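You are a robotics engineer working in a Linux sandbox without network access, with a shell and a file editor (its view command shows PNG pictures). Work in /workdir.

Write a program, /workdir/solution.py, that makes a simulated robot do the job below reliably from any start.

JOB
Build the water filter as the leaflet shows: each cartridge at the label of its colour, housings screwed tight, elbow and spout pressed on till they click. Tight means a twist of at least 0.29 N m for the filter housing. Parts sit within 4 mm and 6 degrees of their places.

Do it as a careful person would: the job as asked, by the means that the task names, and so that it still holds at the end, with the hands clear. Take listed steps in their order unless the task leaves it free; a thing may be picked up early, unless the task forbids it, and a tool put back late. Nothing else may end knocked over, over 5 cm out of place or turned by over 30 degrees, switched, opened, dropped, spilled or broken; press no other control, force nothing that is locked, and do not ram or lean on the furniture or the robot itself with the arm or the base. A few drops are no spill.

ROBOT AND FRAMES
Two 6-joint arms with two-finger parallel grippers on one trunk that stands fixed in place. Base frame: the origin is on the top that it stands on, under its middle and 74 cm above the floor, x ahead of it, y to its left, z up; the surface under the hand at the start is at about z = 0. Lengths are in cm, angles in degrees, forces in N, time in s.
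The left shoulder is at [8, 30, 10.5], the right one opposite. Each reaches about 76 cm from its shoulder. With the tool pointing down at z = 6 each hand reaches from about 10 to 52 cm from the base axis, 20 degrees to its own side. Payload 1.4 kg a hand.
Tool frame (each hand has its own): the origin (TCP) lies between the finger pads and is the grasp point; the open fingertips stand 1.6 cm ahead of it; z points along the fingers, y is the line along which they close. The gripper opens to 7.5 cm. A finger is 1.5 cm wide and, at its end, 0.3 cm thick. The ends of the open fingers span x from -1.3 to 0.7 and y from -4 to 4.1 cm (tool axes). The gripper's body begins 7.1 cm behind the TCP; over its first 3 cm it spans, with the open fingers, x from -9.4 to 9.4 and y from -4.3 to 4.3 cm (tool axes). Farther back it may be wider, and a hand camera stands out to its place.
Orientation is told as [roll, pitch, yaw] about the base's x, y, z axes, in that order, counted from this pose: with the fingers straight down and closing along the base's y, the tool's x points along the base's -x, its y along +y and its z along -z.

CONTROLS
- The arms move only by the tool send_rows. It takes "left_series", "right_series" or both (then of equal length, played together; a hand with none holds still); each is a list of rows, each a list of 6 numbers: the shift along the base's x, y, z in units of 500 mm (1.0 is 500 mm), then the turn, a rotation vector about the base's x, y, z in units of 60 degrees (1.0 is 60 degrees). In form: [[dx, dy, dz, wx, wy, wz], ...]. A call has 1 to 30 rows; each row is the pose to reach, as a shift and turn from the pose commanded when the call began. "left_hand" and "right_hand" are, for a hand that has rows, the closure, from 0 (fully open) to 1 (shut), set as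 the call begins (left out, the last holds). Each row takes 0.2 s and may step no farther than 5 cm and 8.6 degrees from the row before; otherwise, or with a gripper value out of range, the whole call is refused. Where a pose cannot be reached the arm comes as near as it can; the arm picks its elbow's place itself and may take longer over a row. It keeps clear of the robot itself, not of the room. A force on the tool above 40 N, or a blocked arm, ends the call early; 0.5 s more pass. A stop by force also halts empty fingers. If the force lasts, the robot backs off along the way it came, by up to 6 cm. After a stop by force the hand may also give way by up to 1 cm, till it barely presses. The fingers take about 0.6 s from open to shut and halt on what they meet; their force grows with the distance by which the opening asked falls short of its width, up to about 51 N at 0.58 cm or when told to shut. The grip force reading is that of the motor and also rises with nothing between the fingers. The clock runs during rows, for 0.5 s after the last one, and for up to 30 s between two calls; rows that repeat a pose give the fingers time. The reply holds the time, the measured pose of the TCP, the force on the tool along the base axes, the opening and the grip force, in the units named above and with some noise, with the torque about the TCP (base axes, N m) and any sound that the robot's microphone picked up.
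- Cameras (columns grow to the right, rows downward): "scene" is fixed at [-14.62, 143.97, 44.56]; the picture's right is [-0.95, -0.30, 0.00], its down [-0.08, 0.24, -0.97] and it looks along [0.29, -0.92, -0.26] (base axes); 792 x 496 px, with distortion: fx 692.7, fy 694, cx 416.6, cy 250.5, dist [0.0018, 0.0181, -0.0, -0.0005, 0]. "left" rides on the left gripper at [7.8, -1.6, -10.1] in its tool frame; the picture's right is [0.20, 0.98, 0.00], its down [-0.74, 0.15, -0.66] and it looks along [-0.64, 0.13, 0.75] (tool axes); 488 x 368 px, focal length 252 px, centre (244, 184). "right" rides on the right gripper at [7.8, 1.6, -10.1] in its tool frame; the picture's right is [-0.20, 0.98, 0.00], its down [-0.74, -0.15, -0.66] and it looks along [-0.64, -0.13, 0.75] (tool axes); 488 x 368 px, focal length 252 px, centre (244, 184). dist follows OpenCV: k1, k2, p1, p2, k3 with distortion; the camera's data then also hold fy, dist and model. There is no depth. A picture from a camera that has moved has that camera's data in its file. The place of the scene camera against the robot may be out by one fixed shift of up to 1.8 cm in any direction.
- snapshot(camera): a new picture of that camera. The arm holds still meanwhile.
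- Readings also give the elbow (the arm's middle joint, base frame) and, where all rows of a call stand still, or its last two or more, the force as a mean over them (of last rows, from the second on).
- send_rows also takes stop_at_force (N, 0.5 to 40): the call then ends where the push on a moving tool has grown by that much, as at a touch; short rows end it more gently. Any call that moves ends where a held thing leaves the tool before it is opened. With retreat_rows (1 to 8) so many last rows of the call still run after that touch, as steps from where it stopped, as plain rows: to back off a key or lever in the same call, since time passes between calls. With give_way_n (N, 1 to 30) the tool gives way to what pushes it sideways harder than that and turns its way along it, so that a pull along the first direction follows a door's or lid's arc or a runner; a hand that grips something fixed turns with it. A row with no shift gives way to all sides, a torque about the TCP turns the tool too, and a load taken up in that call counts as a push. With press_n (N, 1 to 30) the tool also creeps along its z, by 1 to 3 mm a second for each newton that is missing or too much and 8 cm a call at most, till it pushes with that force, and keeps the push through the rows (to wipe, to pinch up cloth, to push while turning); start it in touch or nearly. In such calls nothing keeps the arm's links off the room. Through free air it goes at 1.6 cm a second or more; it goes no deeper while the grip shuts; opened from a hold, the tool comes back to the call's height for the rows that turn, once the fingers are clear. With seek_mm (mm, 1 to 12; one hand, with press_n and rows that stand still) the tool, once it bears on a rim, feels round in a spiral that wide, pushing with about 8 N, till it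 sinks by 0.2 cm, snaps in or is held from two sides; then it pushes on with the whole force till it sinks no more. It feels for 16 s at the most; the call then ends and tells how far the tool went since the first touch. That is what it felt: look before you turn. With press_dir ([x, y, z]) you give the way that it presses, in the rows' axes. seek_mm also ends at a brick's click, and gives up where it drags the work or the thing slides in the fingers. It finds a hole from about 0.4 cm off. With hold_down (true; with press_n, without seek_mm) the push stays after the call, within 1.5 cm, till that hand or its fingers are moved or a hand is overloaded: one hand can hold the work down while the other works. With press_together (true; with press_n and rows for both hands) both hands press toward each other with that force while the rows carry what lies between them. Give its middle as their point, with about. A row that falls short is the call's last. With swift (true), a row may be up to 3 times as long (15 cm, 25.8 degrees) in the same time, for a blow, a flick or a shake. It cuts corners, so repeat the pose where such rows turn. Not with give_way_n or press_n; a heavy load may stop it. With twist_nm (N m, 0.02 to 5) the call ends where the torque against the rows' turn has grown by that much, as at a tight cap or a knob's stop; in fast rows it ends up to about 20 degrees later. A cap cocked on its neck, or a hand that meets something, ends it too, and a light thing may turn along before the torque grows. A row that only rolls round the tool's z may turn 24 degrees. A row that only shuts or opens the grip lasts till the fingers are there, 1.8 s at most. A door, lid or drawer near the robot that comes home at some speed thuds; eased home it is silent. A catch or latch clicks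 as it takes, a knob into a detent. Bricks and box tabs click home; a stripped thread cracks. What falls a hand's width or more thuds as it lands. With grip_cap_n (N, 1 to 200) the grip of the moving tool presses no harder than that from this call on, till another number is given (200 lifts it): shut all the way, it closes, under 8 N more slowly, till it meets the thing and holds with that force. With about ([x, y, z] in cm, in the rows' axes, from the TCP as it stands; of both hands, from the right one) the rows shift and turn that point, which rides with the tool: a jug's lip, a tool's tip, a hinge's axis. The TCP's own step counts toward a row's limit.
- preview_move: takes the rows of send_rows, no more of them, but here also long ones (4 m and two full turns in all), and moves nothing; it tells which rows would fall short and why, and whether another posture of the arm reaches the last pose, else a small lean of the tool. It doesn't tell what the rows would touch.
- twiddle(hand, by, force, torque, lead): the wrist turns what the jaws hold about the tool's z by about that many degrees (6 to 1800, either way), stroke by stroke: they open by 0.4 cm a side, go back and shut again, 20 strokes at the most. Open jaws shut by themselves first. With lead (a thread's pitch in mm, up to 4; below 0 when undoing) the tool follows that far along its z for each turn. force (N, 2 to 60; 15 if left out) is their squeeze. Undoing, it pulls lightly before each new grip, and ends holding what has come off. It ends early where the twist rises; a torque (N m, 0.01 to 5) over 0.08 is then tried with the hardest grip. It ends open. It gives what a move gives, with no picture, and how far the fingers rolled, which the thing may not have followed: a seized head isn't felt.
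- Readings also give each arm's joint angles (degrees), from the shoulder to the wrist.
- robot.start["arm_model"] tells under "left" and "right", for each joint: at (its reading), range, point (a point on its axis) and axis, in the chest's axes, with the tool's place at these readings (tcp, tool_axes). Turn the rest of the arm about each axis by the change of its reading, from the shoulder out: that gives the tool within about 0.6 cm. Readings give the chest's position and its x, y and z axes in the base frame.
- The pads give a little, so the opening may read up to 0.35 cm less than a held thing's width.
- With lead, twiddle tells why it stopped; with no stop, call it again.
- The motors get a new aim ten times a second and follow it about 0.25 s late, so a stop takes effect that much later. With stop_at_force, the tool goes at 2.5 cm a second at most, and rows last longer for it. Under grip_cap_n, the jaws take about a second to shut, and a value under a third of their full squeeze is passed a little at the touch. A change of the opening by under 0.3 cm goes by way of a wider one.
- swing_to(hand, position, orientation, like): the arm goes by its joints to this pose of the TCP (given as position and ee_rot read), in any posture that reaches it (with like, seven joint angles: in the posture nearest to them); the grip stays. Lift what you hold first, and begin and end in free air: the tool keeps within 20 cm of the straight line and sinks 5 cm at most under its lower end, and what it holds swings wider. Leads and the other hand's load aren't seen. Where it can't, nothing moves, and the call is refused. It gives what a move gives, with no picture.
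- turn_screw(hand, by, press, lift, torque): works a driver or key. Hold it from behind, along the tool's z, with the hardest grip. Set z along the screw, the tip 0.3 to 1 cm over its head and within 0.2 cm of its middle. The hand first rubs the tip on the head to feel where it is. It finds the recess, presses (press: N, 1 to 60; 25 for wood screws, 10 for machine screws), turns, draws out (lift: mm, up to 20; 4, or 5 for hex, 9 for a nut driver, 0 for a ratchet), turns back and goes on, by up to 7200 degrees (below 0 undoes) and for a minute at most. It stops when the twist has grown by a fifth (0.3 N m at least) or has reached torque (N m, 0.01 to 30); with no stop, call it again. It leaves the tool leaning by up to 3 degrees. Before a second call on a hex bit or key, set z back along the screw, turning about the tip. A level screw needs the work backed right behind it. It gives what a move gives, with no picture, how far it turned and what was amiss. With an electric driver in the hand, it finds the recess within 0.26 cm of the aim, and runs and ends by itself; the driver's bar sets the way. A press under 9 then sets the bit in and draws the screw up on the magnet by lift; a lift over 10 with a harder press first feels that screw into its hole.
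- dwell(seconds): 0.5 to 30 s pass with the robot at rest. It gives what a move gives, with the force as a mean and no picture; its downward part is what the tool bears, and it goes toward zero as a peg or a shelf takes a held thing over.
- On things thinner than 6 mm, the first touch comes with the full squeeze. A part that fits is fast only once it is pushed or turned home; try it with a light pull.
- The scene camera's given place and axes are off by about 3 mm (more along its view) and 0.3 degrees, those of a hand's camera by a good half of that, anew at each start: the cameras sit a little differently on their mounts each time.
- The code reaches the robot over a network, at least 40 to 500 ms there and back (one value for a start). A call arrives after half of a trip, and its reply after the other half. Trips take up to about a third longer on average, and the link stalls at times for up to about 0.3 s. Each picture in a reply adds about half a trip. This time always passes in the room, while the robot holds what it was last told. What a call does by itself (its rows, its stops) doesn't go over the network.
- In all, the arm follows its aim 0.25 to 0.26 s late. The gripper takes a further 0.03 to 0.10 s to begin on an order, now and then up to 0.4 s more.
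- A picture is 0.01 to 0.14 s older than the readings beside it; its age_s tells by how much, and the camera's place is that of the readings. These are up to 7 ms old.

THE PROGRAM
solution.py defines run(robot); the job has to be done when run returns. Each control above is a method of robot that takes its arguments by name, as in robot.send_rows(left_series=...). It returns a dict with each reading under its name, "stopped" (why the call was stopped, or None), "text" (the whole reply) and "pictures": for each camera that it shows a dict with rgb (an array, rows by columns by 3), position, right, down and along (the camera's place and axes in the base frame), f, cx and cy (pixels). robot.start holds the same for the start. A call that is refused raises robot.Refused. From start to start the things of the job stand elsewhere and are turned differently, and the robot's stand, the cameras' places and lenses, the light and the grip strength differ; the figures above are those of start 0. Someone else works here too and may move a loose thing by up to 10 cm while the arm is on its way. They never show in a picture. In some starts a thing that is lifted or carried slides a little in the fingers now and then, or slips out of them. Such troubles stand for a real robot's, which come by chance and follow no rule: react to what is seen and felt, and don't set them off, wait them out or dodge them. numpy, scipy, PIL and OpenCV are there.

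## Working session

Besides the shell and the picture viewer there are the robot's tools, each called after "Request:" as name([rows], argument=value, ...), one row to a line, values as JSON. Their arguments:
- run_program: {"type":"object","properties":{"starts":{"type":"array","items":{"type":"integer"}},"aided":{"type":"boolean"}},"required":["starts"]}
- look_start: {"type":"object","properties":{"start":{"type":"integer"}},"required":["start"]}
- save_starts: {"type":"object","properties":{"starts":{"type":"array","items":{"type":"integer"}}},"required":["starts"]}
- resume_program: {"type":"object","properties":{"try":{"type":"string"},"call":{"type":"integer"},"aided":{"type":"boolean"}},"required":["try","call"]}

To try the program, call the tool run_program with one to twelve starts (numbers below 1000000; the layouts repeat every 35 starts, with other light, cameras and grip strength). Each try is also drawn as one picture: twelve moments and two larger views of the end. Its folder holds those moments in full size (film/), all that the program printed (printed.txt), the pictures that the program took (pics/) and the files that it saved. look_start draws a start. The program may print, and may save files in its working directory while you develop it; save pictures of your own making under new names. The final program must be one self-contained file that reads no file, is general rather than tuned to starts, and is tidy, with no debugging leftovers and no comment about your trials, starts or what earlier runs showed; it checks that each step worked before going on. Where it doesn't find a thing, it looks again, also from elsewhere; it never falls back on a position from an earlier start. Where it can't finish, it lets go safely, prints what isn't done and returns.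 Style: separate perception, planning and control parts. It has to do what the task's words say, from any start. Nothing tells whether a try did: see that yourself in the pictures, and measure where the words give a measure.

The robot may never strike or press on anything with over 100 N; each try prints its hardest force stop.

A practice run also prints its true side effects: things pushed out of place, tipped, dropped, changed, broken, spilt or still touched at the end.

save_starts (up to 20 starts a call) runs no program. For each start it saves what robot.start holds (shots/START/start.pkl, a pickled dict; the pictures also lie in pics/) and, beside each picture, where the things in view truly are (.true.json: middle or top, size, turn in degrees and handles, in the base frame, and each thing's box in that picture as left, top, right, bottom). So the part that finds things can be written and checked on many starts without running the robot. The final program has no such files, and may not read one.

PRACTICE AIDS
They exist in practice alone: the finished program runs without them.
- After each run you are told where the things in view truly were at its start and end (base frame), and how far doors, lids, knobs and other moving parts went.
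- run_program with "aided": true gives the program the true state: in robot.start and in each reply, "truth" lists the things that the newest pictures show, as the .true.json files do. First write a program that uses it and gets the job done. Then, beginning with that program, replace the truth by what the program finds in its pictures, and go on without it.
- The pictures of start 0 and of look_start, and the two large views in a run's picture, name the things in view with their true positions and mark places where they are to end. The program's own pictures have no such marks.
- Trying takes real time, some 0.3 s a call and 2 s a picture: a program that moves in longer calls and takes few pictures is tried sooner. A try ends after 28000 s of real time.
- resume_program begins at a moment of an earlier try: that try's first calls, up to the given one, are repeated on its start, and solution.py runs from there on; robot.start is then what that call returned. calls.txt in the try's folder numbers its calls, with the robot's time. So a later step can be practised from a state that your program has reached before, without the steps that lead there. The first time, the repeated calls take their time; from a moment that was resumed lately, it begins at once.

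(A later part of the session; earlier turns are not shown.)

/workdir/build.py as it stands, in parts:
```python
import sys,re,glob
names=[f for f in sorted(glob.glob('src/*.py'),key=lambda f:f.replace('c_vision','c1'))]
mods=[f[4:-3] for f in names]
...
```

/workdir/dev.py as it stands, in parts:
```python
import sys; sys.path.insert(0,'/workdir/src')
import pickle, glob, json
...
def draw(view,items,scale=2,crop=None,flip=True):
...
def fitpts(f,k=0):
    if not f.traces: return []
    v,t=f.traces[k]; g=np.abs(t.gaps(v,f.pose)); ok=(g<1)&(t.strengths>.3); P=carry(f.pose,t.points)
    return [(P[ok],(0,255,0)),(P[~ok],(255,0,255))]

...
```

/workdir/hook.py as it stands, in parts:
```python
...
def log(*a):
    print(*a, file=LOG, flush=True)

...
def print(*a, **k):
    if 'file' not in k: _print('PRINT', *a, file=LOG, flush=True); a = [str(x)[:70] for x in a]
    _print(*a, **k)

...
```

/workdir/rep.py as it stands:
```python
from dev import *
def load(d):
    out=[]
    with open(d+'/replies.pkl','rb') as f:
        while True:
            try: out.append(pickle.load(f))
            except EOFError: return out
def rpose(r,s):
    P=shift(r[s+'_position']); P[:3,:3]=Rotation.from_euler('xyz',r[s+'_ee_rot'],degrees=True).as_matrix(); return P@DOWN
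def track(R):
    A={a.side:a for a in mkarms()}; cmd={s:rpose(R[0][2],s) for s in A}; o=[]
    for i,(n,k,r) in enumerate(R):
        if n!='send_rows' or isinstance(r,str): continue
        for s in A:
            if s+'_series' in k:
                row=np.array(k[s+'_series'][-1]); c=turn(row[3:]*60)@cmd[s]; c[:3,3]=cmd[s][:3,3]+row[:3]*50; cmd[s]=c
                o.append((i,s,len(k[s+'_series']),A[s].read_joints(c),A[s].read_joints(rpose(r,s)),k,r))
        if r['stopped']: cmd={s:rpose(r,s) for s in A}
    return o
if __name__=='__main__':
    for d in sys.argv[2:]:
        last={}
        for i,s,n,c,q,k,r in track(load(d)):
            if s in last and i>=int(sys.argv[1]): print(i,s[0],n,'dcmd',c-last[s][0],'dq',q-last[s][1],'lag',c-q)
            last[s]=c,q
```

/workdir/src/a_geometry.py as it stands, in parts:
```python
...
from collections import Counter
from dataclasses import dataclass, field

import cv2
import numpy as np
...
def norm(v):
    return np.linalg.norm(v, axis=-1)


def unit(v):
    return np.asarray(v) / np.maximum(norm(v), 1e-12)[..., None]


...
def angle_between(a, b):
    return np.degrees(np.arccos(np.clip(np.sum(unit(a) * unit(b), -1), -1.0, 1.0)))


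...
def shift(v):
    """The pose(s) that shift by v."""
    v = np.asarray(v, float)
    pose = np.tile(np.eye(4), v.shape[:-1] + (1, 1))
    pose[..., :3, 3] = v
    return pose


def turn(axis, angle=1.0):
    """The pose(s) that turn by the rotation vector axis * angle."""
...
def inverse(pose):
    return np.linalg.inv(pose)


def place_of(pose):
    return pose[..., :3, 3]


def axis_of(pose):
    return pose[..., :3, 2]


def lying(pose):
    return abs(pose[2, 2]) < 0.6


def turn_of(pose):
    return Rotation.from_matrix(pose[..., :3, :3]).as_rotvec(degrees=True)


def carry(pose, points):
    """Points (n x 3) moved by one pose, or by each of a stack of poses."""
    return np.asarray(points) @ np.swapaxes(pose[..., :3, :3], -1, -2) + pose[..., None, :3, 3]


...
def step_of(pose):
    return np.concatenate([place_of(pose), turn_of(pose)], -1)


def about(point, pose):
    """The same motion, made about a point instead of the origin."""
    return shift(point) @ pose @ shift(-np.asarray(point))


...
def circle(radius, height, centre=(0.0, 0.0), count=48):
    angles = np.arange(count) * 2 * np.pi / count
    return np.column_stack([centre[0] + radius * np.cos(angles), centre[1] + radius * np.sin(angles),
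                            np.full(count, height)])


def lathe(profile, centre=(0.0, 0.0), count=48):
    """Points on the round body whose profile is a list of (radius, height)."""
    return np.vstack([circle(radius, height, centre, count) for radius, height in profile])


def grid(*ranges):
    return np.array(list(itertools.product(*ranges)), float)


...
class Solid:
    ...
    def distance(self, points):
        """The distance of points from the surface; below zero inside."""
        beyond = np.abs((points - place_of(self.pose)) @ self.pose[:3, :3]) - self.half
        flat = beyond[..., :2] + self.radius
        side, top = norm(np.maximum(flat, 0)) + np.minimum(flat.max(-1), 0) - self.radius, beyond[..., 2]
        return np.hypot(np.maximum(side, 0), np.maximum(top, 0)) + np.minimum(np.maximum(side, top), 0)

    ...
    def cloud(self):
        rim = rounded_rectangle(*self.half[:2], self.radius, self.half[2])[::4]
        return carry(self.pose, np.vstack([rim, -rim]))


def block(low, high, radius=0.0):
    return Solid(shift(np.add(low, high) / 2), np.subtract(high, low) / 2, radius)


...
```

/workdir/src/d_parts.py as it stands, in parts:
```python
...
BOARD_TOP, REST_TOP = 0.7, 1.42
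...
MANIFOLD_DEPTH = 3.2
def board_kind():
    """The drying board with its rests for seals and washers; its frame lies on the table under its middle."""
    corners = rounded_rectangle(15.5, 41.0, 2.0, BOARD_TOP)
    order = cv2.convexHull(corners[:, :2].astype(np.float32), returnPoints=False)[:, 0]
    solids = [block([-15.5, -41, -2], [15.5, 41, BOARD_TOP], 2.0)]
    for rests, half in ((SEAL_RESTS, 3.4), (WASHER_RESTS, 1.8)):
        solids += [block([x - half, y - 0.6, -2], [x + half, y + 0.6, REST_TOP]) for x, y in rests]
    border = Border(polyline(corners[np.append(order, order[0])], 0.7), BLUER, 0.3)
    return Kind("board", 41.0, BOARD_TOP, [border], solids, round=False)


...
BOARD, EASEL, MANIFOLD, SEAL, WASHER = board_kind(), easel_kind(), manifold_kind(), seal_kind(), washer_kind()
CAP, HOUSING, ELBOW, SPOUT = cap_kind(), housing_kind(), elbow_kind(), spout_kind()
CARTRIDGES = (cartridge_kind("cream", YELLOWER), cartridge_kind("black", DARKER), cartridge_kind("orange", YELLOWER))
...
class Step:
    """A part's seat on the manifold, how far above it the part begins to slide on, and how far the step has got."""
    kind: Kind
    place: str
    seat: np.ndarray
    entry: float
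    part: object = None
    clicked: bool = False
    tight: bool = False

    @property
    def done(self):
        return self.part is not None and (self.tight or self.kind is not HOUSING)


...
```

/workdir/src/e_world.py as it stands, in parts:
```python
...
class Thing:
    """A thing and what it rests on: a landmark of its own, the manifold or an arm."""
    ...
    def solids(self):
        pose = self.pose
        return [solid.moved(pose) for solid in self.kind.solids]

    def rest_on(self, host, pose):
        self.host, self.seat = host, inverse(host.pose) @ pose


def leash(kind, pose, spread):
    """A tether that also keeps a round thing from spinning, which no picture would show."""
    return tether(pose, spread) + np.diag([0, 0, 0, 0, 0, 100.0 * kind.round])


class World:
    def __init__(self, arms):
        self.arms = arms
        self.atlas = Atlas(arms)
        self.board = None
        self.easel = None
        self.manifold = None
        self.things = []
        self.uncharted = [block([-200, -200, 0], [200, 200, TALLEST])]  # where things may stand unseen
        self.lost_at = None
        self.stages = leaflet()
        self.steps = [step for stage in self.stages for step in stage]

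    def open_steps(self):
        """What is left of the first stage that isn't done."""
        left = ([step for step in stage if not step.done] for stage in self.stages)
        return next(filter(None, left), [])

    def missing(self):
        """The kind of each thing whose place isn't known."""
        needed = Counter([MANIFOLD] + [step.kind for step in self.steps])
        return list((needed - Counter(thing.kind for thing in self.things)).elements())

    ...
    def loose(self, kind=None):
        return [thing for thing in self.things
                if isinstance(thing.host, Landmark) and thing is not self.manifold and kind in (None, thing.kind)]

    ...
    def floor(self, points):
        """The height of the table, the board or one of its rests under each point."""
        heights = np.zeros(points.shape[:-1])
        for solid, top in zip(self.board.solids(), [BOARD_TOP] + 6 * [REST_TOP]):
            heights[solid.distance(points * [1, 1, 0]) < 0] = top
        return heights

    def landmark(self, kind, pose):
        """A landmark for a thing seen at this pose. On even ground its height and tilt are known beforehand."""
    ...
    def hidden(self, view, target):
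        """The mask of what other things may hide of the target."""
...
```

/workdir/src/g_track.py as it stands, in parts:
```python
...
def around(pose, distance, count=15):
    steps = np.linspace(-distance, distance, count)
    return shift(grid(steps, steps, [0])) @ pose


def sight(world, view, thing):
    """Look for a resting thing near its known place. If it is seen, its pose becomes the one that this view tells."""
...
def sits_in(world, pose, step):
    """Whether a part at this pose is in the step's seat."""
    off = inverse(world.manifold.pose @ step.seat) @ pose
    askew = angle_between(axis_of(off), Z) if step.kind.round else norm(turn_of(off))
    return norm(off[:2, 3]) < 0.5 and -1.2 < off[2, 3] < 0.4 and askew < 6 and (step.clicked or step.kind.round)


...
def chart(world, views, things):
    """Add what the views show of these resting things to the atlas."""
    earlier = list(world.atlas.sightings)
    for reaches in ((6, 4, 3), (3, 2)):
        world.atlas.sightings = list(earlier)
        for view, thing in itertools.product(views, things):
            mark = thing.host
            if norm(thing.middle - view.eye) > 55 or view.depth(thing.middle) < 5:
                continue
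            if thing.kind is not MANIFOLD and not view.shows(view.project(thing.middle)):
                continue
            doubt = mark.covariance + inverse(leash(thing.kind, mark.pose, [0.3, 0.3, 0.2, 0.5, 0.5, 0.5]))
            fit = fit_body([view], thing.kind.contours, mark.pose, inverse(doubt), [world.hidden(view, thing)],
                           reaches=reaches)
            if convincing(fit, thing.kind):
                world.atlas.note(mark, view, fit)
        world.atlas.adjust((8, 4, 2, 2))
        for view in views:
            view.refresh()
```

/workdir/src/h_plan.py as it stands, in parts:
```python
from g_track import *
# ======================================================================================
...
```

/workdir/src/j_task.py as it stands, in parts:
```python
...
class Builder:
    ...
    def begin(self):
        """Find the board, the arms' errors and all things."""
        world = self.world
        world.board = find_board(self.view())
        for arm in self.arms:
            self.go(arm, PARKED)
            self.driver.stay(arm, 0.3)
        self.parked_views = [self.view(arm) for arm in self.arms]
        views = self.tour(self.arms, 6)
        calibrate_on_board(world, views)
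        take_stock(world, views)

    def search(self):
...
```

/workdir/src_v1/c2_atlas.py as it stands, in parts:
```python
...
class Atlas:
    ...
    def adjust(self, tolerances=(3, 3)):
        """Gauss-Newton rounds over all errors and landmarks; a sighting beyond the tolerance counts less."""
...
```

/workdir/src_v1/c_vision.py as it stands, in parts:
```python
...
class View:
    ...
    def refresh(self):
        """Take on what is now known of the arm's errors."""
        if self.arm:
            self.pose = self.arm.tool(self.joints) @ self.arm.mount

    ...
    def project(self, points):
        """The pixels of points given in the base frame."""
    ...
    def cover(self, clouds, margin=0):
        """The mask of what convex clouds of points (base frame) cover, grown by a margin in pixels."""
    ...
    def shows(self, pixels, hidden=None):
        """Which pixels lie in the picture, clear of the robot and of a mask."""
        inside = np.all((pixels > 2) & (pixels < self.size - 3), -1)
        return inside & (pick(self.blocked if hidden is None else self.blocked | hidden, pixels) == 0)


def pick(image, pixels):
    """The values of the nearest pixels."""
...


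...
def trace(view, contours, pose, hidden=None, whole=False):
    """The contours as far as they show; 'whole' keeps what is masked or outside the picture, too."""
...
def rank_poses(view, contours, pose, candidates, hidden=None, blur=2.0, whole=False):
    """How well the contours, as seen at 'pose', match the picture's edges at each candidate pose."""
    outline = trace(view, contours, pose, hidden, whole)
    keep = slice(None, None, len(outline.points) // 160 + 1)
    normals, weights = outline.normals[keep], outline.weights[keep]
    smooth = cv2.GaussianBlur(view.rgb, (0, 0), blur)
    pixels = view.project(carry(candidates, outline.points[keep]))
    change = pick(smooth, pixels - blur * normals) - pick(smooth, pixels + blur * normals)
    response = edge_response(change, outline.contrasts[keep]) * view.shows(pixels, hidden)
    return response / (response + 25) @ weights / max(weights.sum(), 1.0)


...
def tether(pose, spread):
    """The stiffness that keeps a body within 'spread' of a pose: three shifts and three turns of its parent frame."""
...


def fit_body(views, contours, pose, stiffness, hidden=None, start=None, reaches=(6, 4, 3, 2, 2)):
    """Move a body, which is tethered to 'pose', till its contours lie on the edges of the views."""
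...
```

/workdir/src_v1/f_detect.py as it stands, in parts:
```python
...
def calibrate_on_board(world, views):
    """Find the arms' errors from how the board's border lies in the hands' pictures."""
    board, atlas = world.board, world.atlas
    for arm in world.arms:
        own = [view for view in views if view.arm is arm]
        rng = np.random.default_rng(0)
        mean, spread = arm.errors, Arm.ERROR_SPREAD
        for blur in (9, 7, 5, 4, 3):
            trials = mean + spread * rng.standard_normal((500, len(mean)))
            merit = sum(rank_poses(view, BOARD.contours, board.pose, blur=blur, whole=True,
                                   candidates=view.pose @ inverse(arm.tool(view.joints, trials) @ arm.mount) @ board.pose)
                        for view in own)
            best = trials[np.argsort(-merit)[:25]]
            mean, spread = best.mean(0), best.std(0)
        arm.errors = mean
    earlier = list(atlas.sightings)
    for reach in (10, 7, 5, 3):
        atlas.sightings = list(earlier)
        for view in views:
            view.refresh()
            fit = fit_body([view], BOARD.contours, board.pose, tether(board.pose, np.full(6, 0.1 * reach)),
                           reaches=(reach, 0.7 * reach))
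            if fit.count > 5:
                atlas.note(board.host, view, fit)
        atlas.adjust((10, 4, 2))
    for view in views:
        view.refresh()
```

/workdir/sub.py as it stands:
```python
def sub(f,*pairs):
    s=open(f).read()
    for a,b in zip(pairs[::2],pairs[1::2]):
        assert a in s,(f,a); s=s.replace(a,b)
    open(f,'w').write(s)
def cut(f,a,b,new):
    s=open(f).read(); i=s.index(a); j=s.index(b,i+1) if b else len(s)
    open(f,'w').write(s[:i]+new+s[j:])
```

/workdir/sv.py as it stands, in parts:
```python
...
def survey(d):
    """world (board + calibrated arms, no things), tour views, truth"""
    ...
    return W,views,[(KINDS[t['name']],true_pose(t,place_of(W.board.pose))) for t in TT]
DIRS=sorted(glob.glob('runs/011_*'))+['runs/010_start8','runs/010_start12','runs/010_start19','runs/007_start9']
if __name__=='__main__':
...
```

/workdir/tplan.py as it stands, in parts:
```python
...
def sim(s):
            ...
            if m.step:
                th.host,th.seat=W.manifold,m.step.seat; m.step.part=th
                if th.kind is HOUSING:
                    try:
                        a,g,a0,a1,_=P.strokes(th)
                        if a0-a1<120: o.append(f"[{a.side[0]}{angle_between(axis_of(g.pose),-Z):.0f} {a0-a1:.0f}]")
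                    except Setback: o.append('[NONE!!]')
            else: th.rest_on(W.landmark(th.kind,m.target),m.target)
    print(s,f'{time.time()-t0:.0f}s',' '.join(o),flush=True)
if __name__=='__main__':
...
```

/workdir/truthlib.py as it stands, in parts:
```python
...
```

```bash
cd /workdir && cat > src/g2_find.py <<'EOF'
from g_track import *
# ======================================================================================
# Perception 6: finding things anywhere on the table
# ======================================================================================


def ramp(values, start, end):
    return np.clip((values - start) / (end - start), 0, 1)


def colour_maps(world, view):
    """How much each pixel looks like each colour, judged against the board under the same light."""
    logs = np.log(view.rgb + 10)
    ground = view.project(carry(world.board.pose, grid(range(-30, 31, 2), range(-56, 57, 2), [0])))
    light = logs.mean(2)
    light -= np.median(np.append(pick(light, ground[view.shows(ground)]), np.median(light)))
    red, _, blue = np.moveaxis(logs - logs[..., 1:2] - world.casts[view.arm], 2, 0)
    grey = ramp(np.maximum(np.abs(red), np.abs(blue + 0.01)), 0.16, 0.08)
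    return {"white": ramp(light, 0.12, 0.3) * grey, "black": ramp(light, -0.35, -0.7) * grey,
            "cream": ramp(light, -0.1, 0.15) * ramp(blue, -0.05, -0.09) * ramp(red, 0.16, 0.11),
            "orange": ramp(blue, -0.5, -0.7), "green": ramp(red, -0.15, -0.35) * ramp(blue, -0.1, -0.25),
            "red": ramp(red + blue, 0.15, 0.4), "blue": np.sqrt(ramp(blue - red, 0.04, 0.4)),
            "shiny": ramp(cv2.morphologyEx(light, cv2.MORPH_GRADIENT, np.ones((3, 3))), 0.06, 0.2) * grey}


MARKINGS = {  # points of each thing that show a colour
    MANIFOLD: {"white": grid(np.linspace(-15, 15, 8), (-2, 4), [0]), "orange": grid((6, 8.4, 10.8), [-4], [0]),
               "black": grid((-2.5, 0, 2.5), [-4], [0])},
    HOUSING: {"blue": lathe([(2.6, 0.7), (2.6, 9.8)], count=10)},
    **{kind: {kind.name.split()[0]: lathe([(1.2, 1.8), (1.2, 4), (1.2, 6.2)], count=6)} for kind in CARTRIDGES},
    CAP: {"green": circle(1.8, 1.0, count=10)}, WASHER: {"red": circle(1.0, 0.25, count=8)},
    SEAL: {"black": circle(2.65, 0.25, count=16)}, ELBOW: {"white": grid((0, -1.2), [0], [2.35])},
    SPOUT: {"shiny": np.vstack([SPOUT.contours[0].curve[::3], circle(1.5, 0.5, count=8), grid([0], [0], (1, 2, 3))])}}


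def stances(kind):
    """The ways in which a thing may rest on even ground with its middle over the origin."""
    if kind is MANIFOLD:
        return shift(Z * MANIFOLD_DEPTH) @ turn(Z, np.arange(0, 360, 5))
    poses = turn(Z, [0] if kind.round else np.arange(0, 360, 10))
    if kind in (SEAL, WASHER):
        return shift([0 * Z, (REST_TOP - BOARD_TOP) * Z])
    if kind.may_lie:
        laid = shift(Z * kind.radius) @ turn(Y, 90) @ shift(-Z * kind.height / 2)
        poses = np.vstack([poses, turn(Z, np.arange(0, 180, 15)) @ laid])
    return poses


class Space:
    """The space over the table as small cubes, and the colours that some views show in them."""
    SIZE = 0.5

    def __init__(self, world, views):
        self.world, self.views = world, views
        self.maps = [colour_maps(world, view) for view in views]
        x, y, _ = place_of(world.board.pose)
        self.ground = np.stack(np.meshgrid(np.arange(-4, x + 38, self.SIZE), np.arange(y - 60, y + 62, self.SIZE), 0.0,
                                           indexing="ij"), -1)[:, :, 0]
        self.ground[..., 2] = np.minimum(world.floor(self.ground), BOARD_TOP)
        cubes = self.ground + Z * np.arange(0.25, 13, self.SIZE)[:, None, None, None]
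        self.shape = cubes.shape[:-1]
        self.sight = []
        for view in views:
            pixels = view.project(cubes.reshape(-1, 3))
            seen = np.flatnonzero(view.shows(pixels) & (norm(cubes.reshape(-1, 3) - view.eye) < 65))
            columns, rows = np.round(pixels[seen]).astype(np.int32).T
            self.sight.append((seen.astype(np.int32), rows * np.int32(view.size[0]) + columns))

    def votes(self, colour, masks):
        """For each cube, the share of the views in which it has this colour."""
        total, count = np.zeros((2, np.prod(self.shape)), np.float32)
        for maps, mask, (cubes, pixels) in zip(self.maps, masks, self.sight):
            total[cubes] += (cv2.dilate(maps[colour], np.ones((3, 3))) * (1 - mask)).ravel()[pixels]
            count[cubes] += (1 - mask).ravel()[pixels]
        return (total / (count + 0.7)).reshape(self.shape)

    def candidates(self, kind, count):
        """The poses, well apart, at which a thing's markings find most of their colours."""
        known = [self.world.easel] + [thing for thing in self.world.things if kind is not MANIFOLD]
        masks = [view.cover([solid.cloud() for thing in known for solid in thing.solids()], 2) for view in self.views]
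        poses = stances(kind)
        merit = np.zeros((len(poses), *self.shape[1:]), np.float32)
        for colour, points in MARKINGS[kind].items():
            votes = self.votes(colour, masks) / len(points) / len(MARKINGS[kind])
            for own, offsets in zip(merit, np.round(carry(poses, points) / self.SIZE - 0.5 * Z).astype(int)):
                for x, y, z in offsets:
                    own += np.roll(votes[np.clip(z, 0, len(votes) - 1)], (-x, -y), (0, 1))
        best, merit = merit.argmax(0), merit.max(0)
        found = []
        while len(found) < count and merit.max() > 0.2:
            at = np.unravel_index(merit.argmax(), merit.shape)
            found.append((merit[at], shift(self.ground[at]) @ poses[best[at]]))
            merit[norm(self.ground - self.ground[at]) < min(kind.radius + 1.5, 5)] = 0
        return found


def showing(views, thing):
    """The views that show a thing from near enough."""
    corners = np.vstack([solid.cloud() for solid in thing.solids()])
    return [view for view in views
            if norm(thing.middle - view.eye) < 60 and view.shows(view.project(corners)).mean() > 0.2]


def fit_all(world, views, thing, spread, reaches=(5, 3, 2)):
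    """Fit a thing to all views that show it."""
    views = showing(views, thing)
    return fit_body(views, thing.kind.contours, thing.pose, leash(thing.kind, thing.pose, spread),
                    [world.hidden(view, thing) for view in views], reaches=reaches)


def examine(world, views, kind, pose):
    """The best fit of a thing that may be near this pose, turned round, or leaning on the board's edge."""
    thing = Thing(kind, world.landmark(kind, pose))
    views, middle = showing(views, thing), thing.middle
    masks = [world.hidden(view, thing) for view in views]
    yaws = range(0, 360, 30) if kind is ELBOW else (0, 180) if kind is HOUSING and lying(pose) else [0]
    slope = unit([np.subtract(*world.board.solids()[0].distance(middle * [1, 1, 0] + [way, -way])) for way in (X, Y, 0 * Z)])
    edge = abs(world.board.solids()[0].distance(middle * [1, 1, 0] - Z * 50)) < min(kind.radius, 6) + 2
    fits = []
    for yaw, tilt in grid(yaws, (0, 3 if kind is MANIFOLD else 10) if edge else [0]):
        start = about(middle, turn(np.cross(Z, slope), tilt) @ turn(Z, yaw)) @ pose
        trials = around(start, 1.5, 11)
        start = trials[np.argmax(sum(rank_poses(view, kind.contours, start, trials, mask)
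                                     for view, mask in zip(views, masks)))]
        stiffness = leash(kind, start, [1, 1, 0.3, 4, 4, 8] if tilt else [1, 1, 0.08, 0.5, 0.5, 8])
        fits.append(fit_body(views, kind.contours, start, stiffness, masks, reaches=(6, 4, 3, 2)))
    return max(fits, key=lambda fit: fit.count * fit.support)


def find_easel(world, views):
    """The leaflet's stand, which is behind the board."""
    easel = Thing(EASEL, world.board, shift([19, 0, 0]))
    trials = shift(grid(np.arange(-3, 3.1, 0.4), np.arange(-12, 12.1, 0.4), [0])) @ easel.pose
    merit = sum(rank_poses(view, EASEL.contours, easel.pose, trials, whole=True) for view in views)
    easel.rest_on(world.board, trials[merit.argmax()])
    fit = fit_body(views, EASEL.contours, easel.pose, tether(easel.pose, [1, 1, 0.1, 0.3, 0.3, 2]))
    easel.rest_on(world.board, fit.pose)
    return easel


def is_gone(world, views, thing):
    fit = fit_all(world, views, thing, [0.3, 0.3, 0.15, 1, 1, 2])
    return fit.support < 0.25 and sum(outline.weights.sum() for _, outline in fit.traces) > 40


def take_stock(world, views):
    """Check what is known against some views, and find in them what is missing."""
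    world.easel = world.easel or find_easel(world, views)
    space = Space(world, views)
    if not world.manifold or is_gone(world, views, world.manifold):
        mounted = [thing for thing in world.things if thing.host is world.manifold]
        world.things = [thing for thing in world.things if thing not in mounted and thing is not world.manifold]
        found = discover(world, space, MANIFOLD)
        if not found:
            world.things += mounted
            return
        world.manifold = found[0]
        for thing in mounted:
            thing.host = world.manifold
        world.things += mounted
    world.things = [thing for thing in world.things if thing is world.manifold or not is_gone(world, views, thing)]
    for step in world.steps:
        if step.part and step.part not in world.things:
            step.part, step.tight, step.clicked = None, False, False
    for step in world.open_steps():
        if step.kind in world.missing() and not step.part and world.lost_at is not None:
            thing = Thing(step.kind, world.manifold, step.seat.copy())
            fit = fit_all(world, views, thing, [0.15, 0.15, 0.2, 2, 2, 4])
            if fit.support > 0.4 and fit.count > 15 and sits_in(world, fit.pose, step):
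                step.part = thing
                world.things.append(thing)
    for kind in MARKINGS:
        discover(world, space, kind)
    chart(world, views, [world.manifold] + world.loose())
    world.uncharted = [] if not world.missing() else world.uncharted


def discover(world, space, kind):
    """Add the missing things of a kind that the views show, the most convincing first."""
    wanted, found, rated = world.missing().count(kind), [], []
    for colouring, pose in space.candidates(kind, wanted + 2) if wanted else []:
        fit = examine(world, space.views, kind, pose)
        DBG.append((kind, colouring, fit))
        if fit.support > 0.3 and fit.count > 12:
            rated.append((colouring * fit.support, Thing(kind, world.landmark(kind, fit.pose))))
    for rating, thing in sorted(rated, key=lambda pair: -pair[0]):
        apart = all(norm(thing.middle - other.middle) > thing.kind.radius for other in world.loose(kind))
        if len(found) < wanted and rating > 0.13 and apart:
            found.append(thing)
            world.things.append(thing)
    return found
DBG = []
EOF
cat > /tmp/e.py <<'EOF'
import sys; sys.path.insert(0,'/workdir')
from sub import *
sub('src/h_plan.py','from g_track import','from g2_find import')
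sub('build.py',"f.replace('c_vision','c1')","f.replace('c_vision','c1').replace('g_track','g1')")
sub('src/e_world.py','''        self.lost_at = None
        self.stages''','''        self.lost_at = None
        self.casts = {}  # the board's hue in each hand's camera
        self.stages''')
sub('src/d_parts.py','block([-15.5, -41, -2], [15.5, 41, BOARD_TOP], 2.0)','block([-15.5, -41, -100], [15.5, 41, BOARD_TOP], 2.0)')
sub('src/f_detect.py','''    for view in views:
        view.refresh()
''' if False else '''        atlas.adjust((10, 4, 2))
    for view in views:
        view.refresh()
''','''        atlas.adjust((10, 4, 2))
    samples = {arm: [] for arm in world.arms}
    for view in views:
        view.refresh()
        pixels = view.project(carry(board.pose, grid(range(-14, 15), range(-40, 41), [BOARD_TOP])))
        logs = np.log(pick(view.rgb, pixels[view.shows(pixels)]) + 10)
        samples[view.arm].append(logs - logs[:, 1:2])
    world.casts = {arm: np.median(np.vstack(own), 0) for arm, own in samples.items()}
''')
sub('src/c_vision.py','''    smooth = cv2.GaussianBlur(view.rgb, (0, 0), blur)
''','''    smooth = view.smooth if blur == 2 else cv2.GaussianBlur(view.rgb, (0, 0), blur)
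''','''    @property
    def eye(self):''','''    @cached_property
    def smooth(self):
        return cv2.GaussianBlur(self.rgb, (0, 0), 2)

    @property
    def eye(self):''')
sub('src/a_geometry.py','from dataclasses import dataclass, field\n','from dataclasses import dataclass, field\nfrom functools import cached_property\n')
EOF
python /tmp/e.py; cat > tdet.py <<'EOF'
from sv import *
import g2_find
def nm(k): return k.name[:2] if k not in CARTRIDGES else 'C'+k.name[0]
for d in (DIRS[int(sys.argv[1])::2] if len(sys.argv[1])==1 else sys.argv[1:]):
    W,V,T=survey(d); t0=time.time(); R=[]
    ex=g2_find.examine; ca=Space.candidates
    def cand(self,kind,n):
        o=ca(self,kind,n); R.extend([kind,c,p] for c,p in o); return o
    def exa(w,v,k,p):
        f=ex(w,v,k,p); [r.append(f) for r in R if r[2] is p]; return f
    Space.candidates=cand; g2_find.examine=exa
    take_stock(W,V); Space.candidates=ca; g2_find.examine=ex
    o=[]
    for k,p in T:
        mid=place_of(p@shift(Z*k.height/2)); L=[t for t in W.things if t.kind is k]
        th=min(L,key=lambda t:norm(t.middle-mid),default=None)
        if th is None: o.append(nm(k)+' MISSED'); continue
        e=norm(th.middle-mid-(place_of(W.manifold.pose)-place_of([p for k,p in T if k is MANIFOLD][0]))); a=angle_between(axis_of(p),axis_of(th.pose)) if k.round else norm(turn_of(inverse(p)@th.pose))
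        if k in CARTRIDGES: a=min(a,180-a)
        if e>.7 or a>6: o.append(f'{nm(k)} err {e:.1f} {a:.0f}')
    good=[r for r in R if len(r)>3 and any(t.kind is r[0] and norm(place_of(t.pose-r[3].pose))<1 for t in W.things)]
    bad=[r for r in R if len(r)>3 and not any(r is g for g in good)]
    f=lambda r:f'{nm(r[0])}{r[1]:.2f}/{r[3].support:.2f}'.replace('0.','.')
    print(d[5:],f'{time.time()-t0:.0f}s',[k.name for k in W.missing()],o,'E',step_of(W.easel.seat)[[0,1,5]].round(1),'low',*map(f,sorted(good,key=lambda r:r[1]*r[3].support)[:3]),'| false',*map(f,sorted(bad,key=lambda r:-r[1]*r[3].support)[:2]),flush=True)
    ims=[]
    for k in (ELBOW,SPOUT):
        for t in W.loose(k):
            for v in sorted(showing(V,t),key=lambda v:-v.shows(v.project(np.vstack([s.cloud() for s in t.solids()]))).mean()/norm(v.eye-t.middle))[:2]:
                ims.append(cv2.resize(draw(v,[(carry(t.pose,trace(v,k.contours,t.pose).points)[::2],(255,0,255))],3,25 if k is ELBOW else 60),(200,200)))
    ims+=[np.zeros((200,200,3),np.uint8)]*4; cv2.imwrite(f'v/det_{d[5:]}.png',np.hstack(ims[:4])[...,::-1])
EOF
export OMP_NUM_THREADS=1 OPENBLAS_NUM_THREADS=1; (timeout 550 python tdet.py 0 > /tmp/a.txt 2>&1 & timeout 550 python tdet.py 1 > /tmp/b.txt 2>&1; wait); cat /tmp/a.txt /tmp/b.txt
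```

```text
Traceback (most recent call last):
  File "/workdir/tdet.py", line 12, in <module>
    take_stock(W,V); Space.candidates=ca; g2_find.examine=ex
    ~~~~~~~~~~^^^^^
  File "/workdir/src/g2_find.py", line 149, in take_stock
    space = Space(world, views)
  File "/workdir/src/g2_find.py", line 55, in __init__
    self.maps = [colour_maps(world, view) for view in views]
                 ~~~~~~~~~~~^^^^^^^^^^^^^
  File "/workdir/src/g2_find.py", line 17, in colour_maps
    red, _, blue = np.moveaxis(logs - logs[..., 1:2] - world.casts[view.arm], 2, 0)
                                                       ~~~~~~~~~~~^^^^^^^^^^
KeyError: <b_arm.Arm object at 0x7fb4956ec830>
Traceback (most recent call last):
  File "/workdir/tdet.py", line 12, in <module>
    take_stock(W,V); Space.candidates=ca; g2_find.examine=ex
    ~~~~~~~~~~^^^^^
  File "/workdir/src/g2_find.py", line 149, in take_stock
    space = Space(world, views)
  File "/workdir/src/g2_find.py", line 55, in __init__
    self.maps = [colour_maps(world, view) for view in views]
                 ~~~~~~~~~~~^^^^^^^^^^^^^
  File "/workdir/src/g2_find.py", line 17, in colour_maps
    red, _, blue = np.moveaxis(logs - logs[..., 1:2] - world.casts[view.arm], 2, 0)
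                                                       ~~~~~~~~~~~^^^^^^^^^^
KeyError: <b_arm.Arm object at 0x7fb7bb348830>
```

```bash
cd /workdir && cat > /tmp/e.py <<'EOF'
import sys; sys.path.insert(0,'/workdir')
from sub import *
sub('src/f_detect.py','''    samples = {arm: [] for arm in world.arms}
    for view in views:
        view.refresh()
        pixels = view.project(carry(board.pose, grid''','''    for view in views:
        view.refresh()


def colour_casts(world, views):
    """The hue in which each hand's camera shows the grey board."""
    samples = {arm: [] for arm in world.arms}
    for view in views:
        pixels = view.project(carry(world.board.pose, grid''','    world.casts = {arm: np.median','    return {arm: np.median')
sub('src/j_task.py','''        calibrate_on_board(world, views)
''','''        calibrate_on_board(world, views)
        world.casts = colour_casts(world, views)
''')
sub('sv.py','    TT=[]\n','    TT=[]; W.casts=colour_casts(W,views)\n')
EOF
python /tmp/e.py; cat > par <<'EOF'
#!/bin/bash
export OMP_NUM_THREADS=1 OPENBLAS_NUM_THREADS=1; (timeout 570 python $1 0 > /tmp/a.txt 2>&1 & timeout 570 python $1 1 > /tmp/b.txt 2>&1; wait); cat /tmp/a.txt /tmp/b.txt | tail -${2:-24}
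EOF
chmod +x par; ./par tdet.py
```

```text
011_start32 6s [] [] E [18.5 -2.1 -0.4] low wa.21/.69 wa.22/.68 ca.25/.69 | false sp.50/.44 Cb.68/.31
010_start8 6s [] [] E [17.9 -1.5 -0.1] low ca.23/.85 wa.29/.77 ho.35/.64 | false sp.56/.44 Cb.71/.31
010_start19 6s [] [] E [18.4  0.   0. ] low ca.25/.74 ca.28/.75 sp.60/.41 | false el.75/.32 Cb.71/.33
011_start10 6s [] [] E [17.6  7.4 -0.2] low wa.25/.70 wa.24/.84 ca.30/.75 | false sp.52/.53 Cb.64/.33
011_start15 6s ['cream cartridge'] ['Cc MISSED'] E [18.9 -0.4 -1.9] low ca.23/.71 ca.24/.83 wa.28/.82 | false el.78/.40 Cb.72/.37
011_start2 6s ['cream cartridge', 'housing'] ['Cc MISSED', 'ho err 22.2 0'] E [18.8  0.5 -1.3] low ca.25/.77 ca.26/.80 wa.27/.85 | false el.82/.47 sp.53/.39
011_start26 6s ['elbow'] ['ca err 0.4 16'] E [18.3  0.1  0.1] low ca.22/.72 ca.27/.84 wa.37/.79 | false sp.49/.39 Cb.62/.28
011_start30 7s [] ['Cb err 21.6 89', 'ca err 0.4 9', 'ho err 0.2 179'] E [19.5 -0.9  0.3] low wa.24/.86 Cb.68/.34 se.36/.72 | false el.80/.50 el.74/.36
011_start4 5s [] ['ca err 0.5 10', 'ho err 0.2 180'] E [18.9  1.7  1.8] low ca.25/.57 ca.22/.77 sp.48/.46 | false el.80/.38 Cb.71/.29
010_start12 5s [] [] E [19.4 -0.4 -0. ] low ca.25/.52 ca.25/.82 wa.28/.86 | false el.78/.37 sp.60/.46
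Traceback (most recent call last):
  File "/workdir/tdet.py", line 5, in <module>
    W,V,T=survey(d); t0=time.time(); R=[]
          ~~~~~~^^^
  File "/workdir/sv.py", line 26, in survey
    TT=[]; W.casts=colour_casts(W,views)
                   ~~~~~~~~~~~~^^^^^^^^^
  File "/workdir/src/f_detect.py", line 61, in colour_casts
    return {arm: np.median(np.vstack(own), 0) for arm, own in samples.items()}
                           ~~~~~~~~~^^^^^
ValueError: need at least one array to concatenate
```

```bash
cd /workdir && sed -i "s/,'runs\/007_start9'\]/]/" sv.py && cat > t15.py <<'EOF'
from sv import *
rows=[]
for a in sys.argv[1:]:
    d,name,x,y=a.split(':'); W,V,T=survey('runs/'+d); W.easel=find_easel(W,V)
    c=[(k,p) for k,p in T if k.name.startswith(name)]
    k,p=min(c,key=lambda kp:norm(kp[1][:2,3]-[float(x),float(y)])) if c else (ELBOW,shift([float(x),float(y),.7]))
    t=Thing(k,W.landmark(k,p)); VV=showing(V,t); ims=[]; o=[]
    for v in VV[:7]:
        f=fit_body([v],k.contours,p,leash(k,p,[.5,.5,.2,1,1,2])); o.append(f'{f.support:.2f}/{f.count:.0f}')
        ims.append(cv2.resize(draw(v,[(t.middle[None],(0,0,0))]+fitpts(f),2,55),(200,200)))
    f=fit_all(W,V,t,[.5,.5,.2,1,1,2]); print(a,o,f'all {f.support:.2f}',[(round(float(c),2),place_of(q).round()) for c,q in Space(W,V).candidates(k,4)])
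    ims+=[np.zeros((200,200,3),np.uint8)]*7; rows.append(np.hstack(ims[:7]))
cv2.imwrite('v/a.png',np.vstack(rows)[...,::-1])
EOF
python t15.py 011_start15:cream:0:0 011_start2:cream:0:0 011_start2:housing:12:-11 011_start30:black:0:0 011_start30:housing:14:-15 011_start4:housing:55:-14 011_start26:elbow:46:-10
```

```text
011_start15:cream:0:0 ['0.69/78', '0.72/82', '0.71/82', '0.64/73', '0.69/80'] all 0.65 [(0.83, array([ 4., 53.,  0.])), (0.81, array([ 5., 53.,  2.])), (0.8, array([ 1., 55.,  0.])), (0.8, array([ 2., 60.,  0.]))]
011_start2:cream:0:0 ['0.60/50', '0.72/31', '0.24/29'] all 0.43 [(0.69, array([ 8., 50.,  2.])), (0.69, array([ 4., 52.,  2.])), (0.65, array([ 5., 53.,  2.])), (0.63, array([ 8., 48.,  2.]))]
011_start2:housing:12:-11 ['0.65/76', '0.71/92', '0.82/90', '0.76/58', '0.73/47'] all 0.65 [(0.47, array([ 44., -14.,   1.])), (0.4, array([ 34., -11.,   1.])), (0.38, array([25., -8.,  4.])), (0.37, array([ 44., -15.,   4.]))]
011_start30:black:0:0 ['0.91/106', '0.92/33', '0.87/80', '0.85/25'] all 0.82 [(0.74, array([54., 43.,  2.])), (0.68, array([38., 37.,  3.])), (0.66, array([46., 35.,  3.])), (0.63, array([29., 37.,  3.]))]
011_start30:housing:14:-15 ['0.65/102', '0.62/90', '0.62/90', '0.59/67', '0.62/88'] all 0.55 [(0.7, array([ 19., -17.,   3.])), (0.59, array([43., -9.,  1.])), (0.55, array([ 38., -19.,   1.])), (0.47, array([ 37., -19.,   4.]))]
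011_start4:housing:55:-14 ['0.48/67', '0.71/29', '0.51/75'] all 0.47 [(0.6, array([ 49., -14.,   3.])), (0.48, array([ 17., -20.,   1.])), (0.48, array([ 28., -17.,   1.])), (0.36, array([ 17., -20.,   4.]))]
011_start26:elbow:46:-10 ['0.09/3'] all 0.07 [(0.9, array([ 31., -25.,   1.])), (0.89, array([29., -8.,  1.])), (0.89, array([ 31., -29.,   1.])), (0.89, array([ 28., -27.,   1.]))]
```

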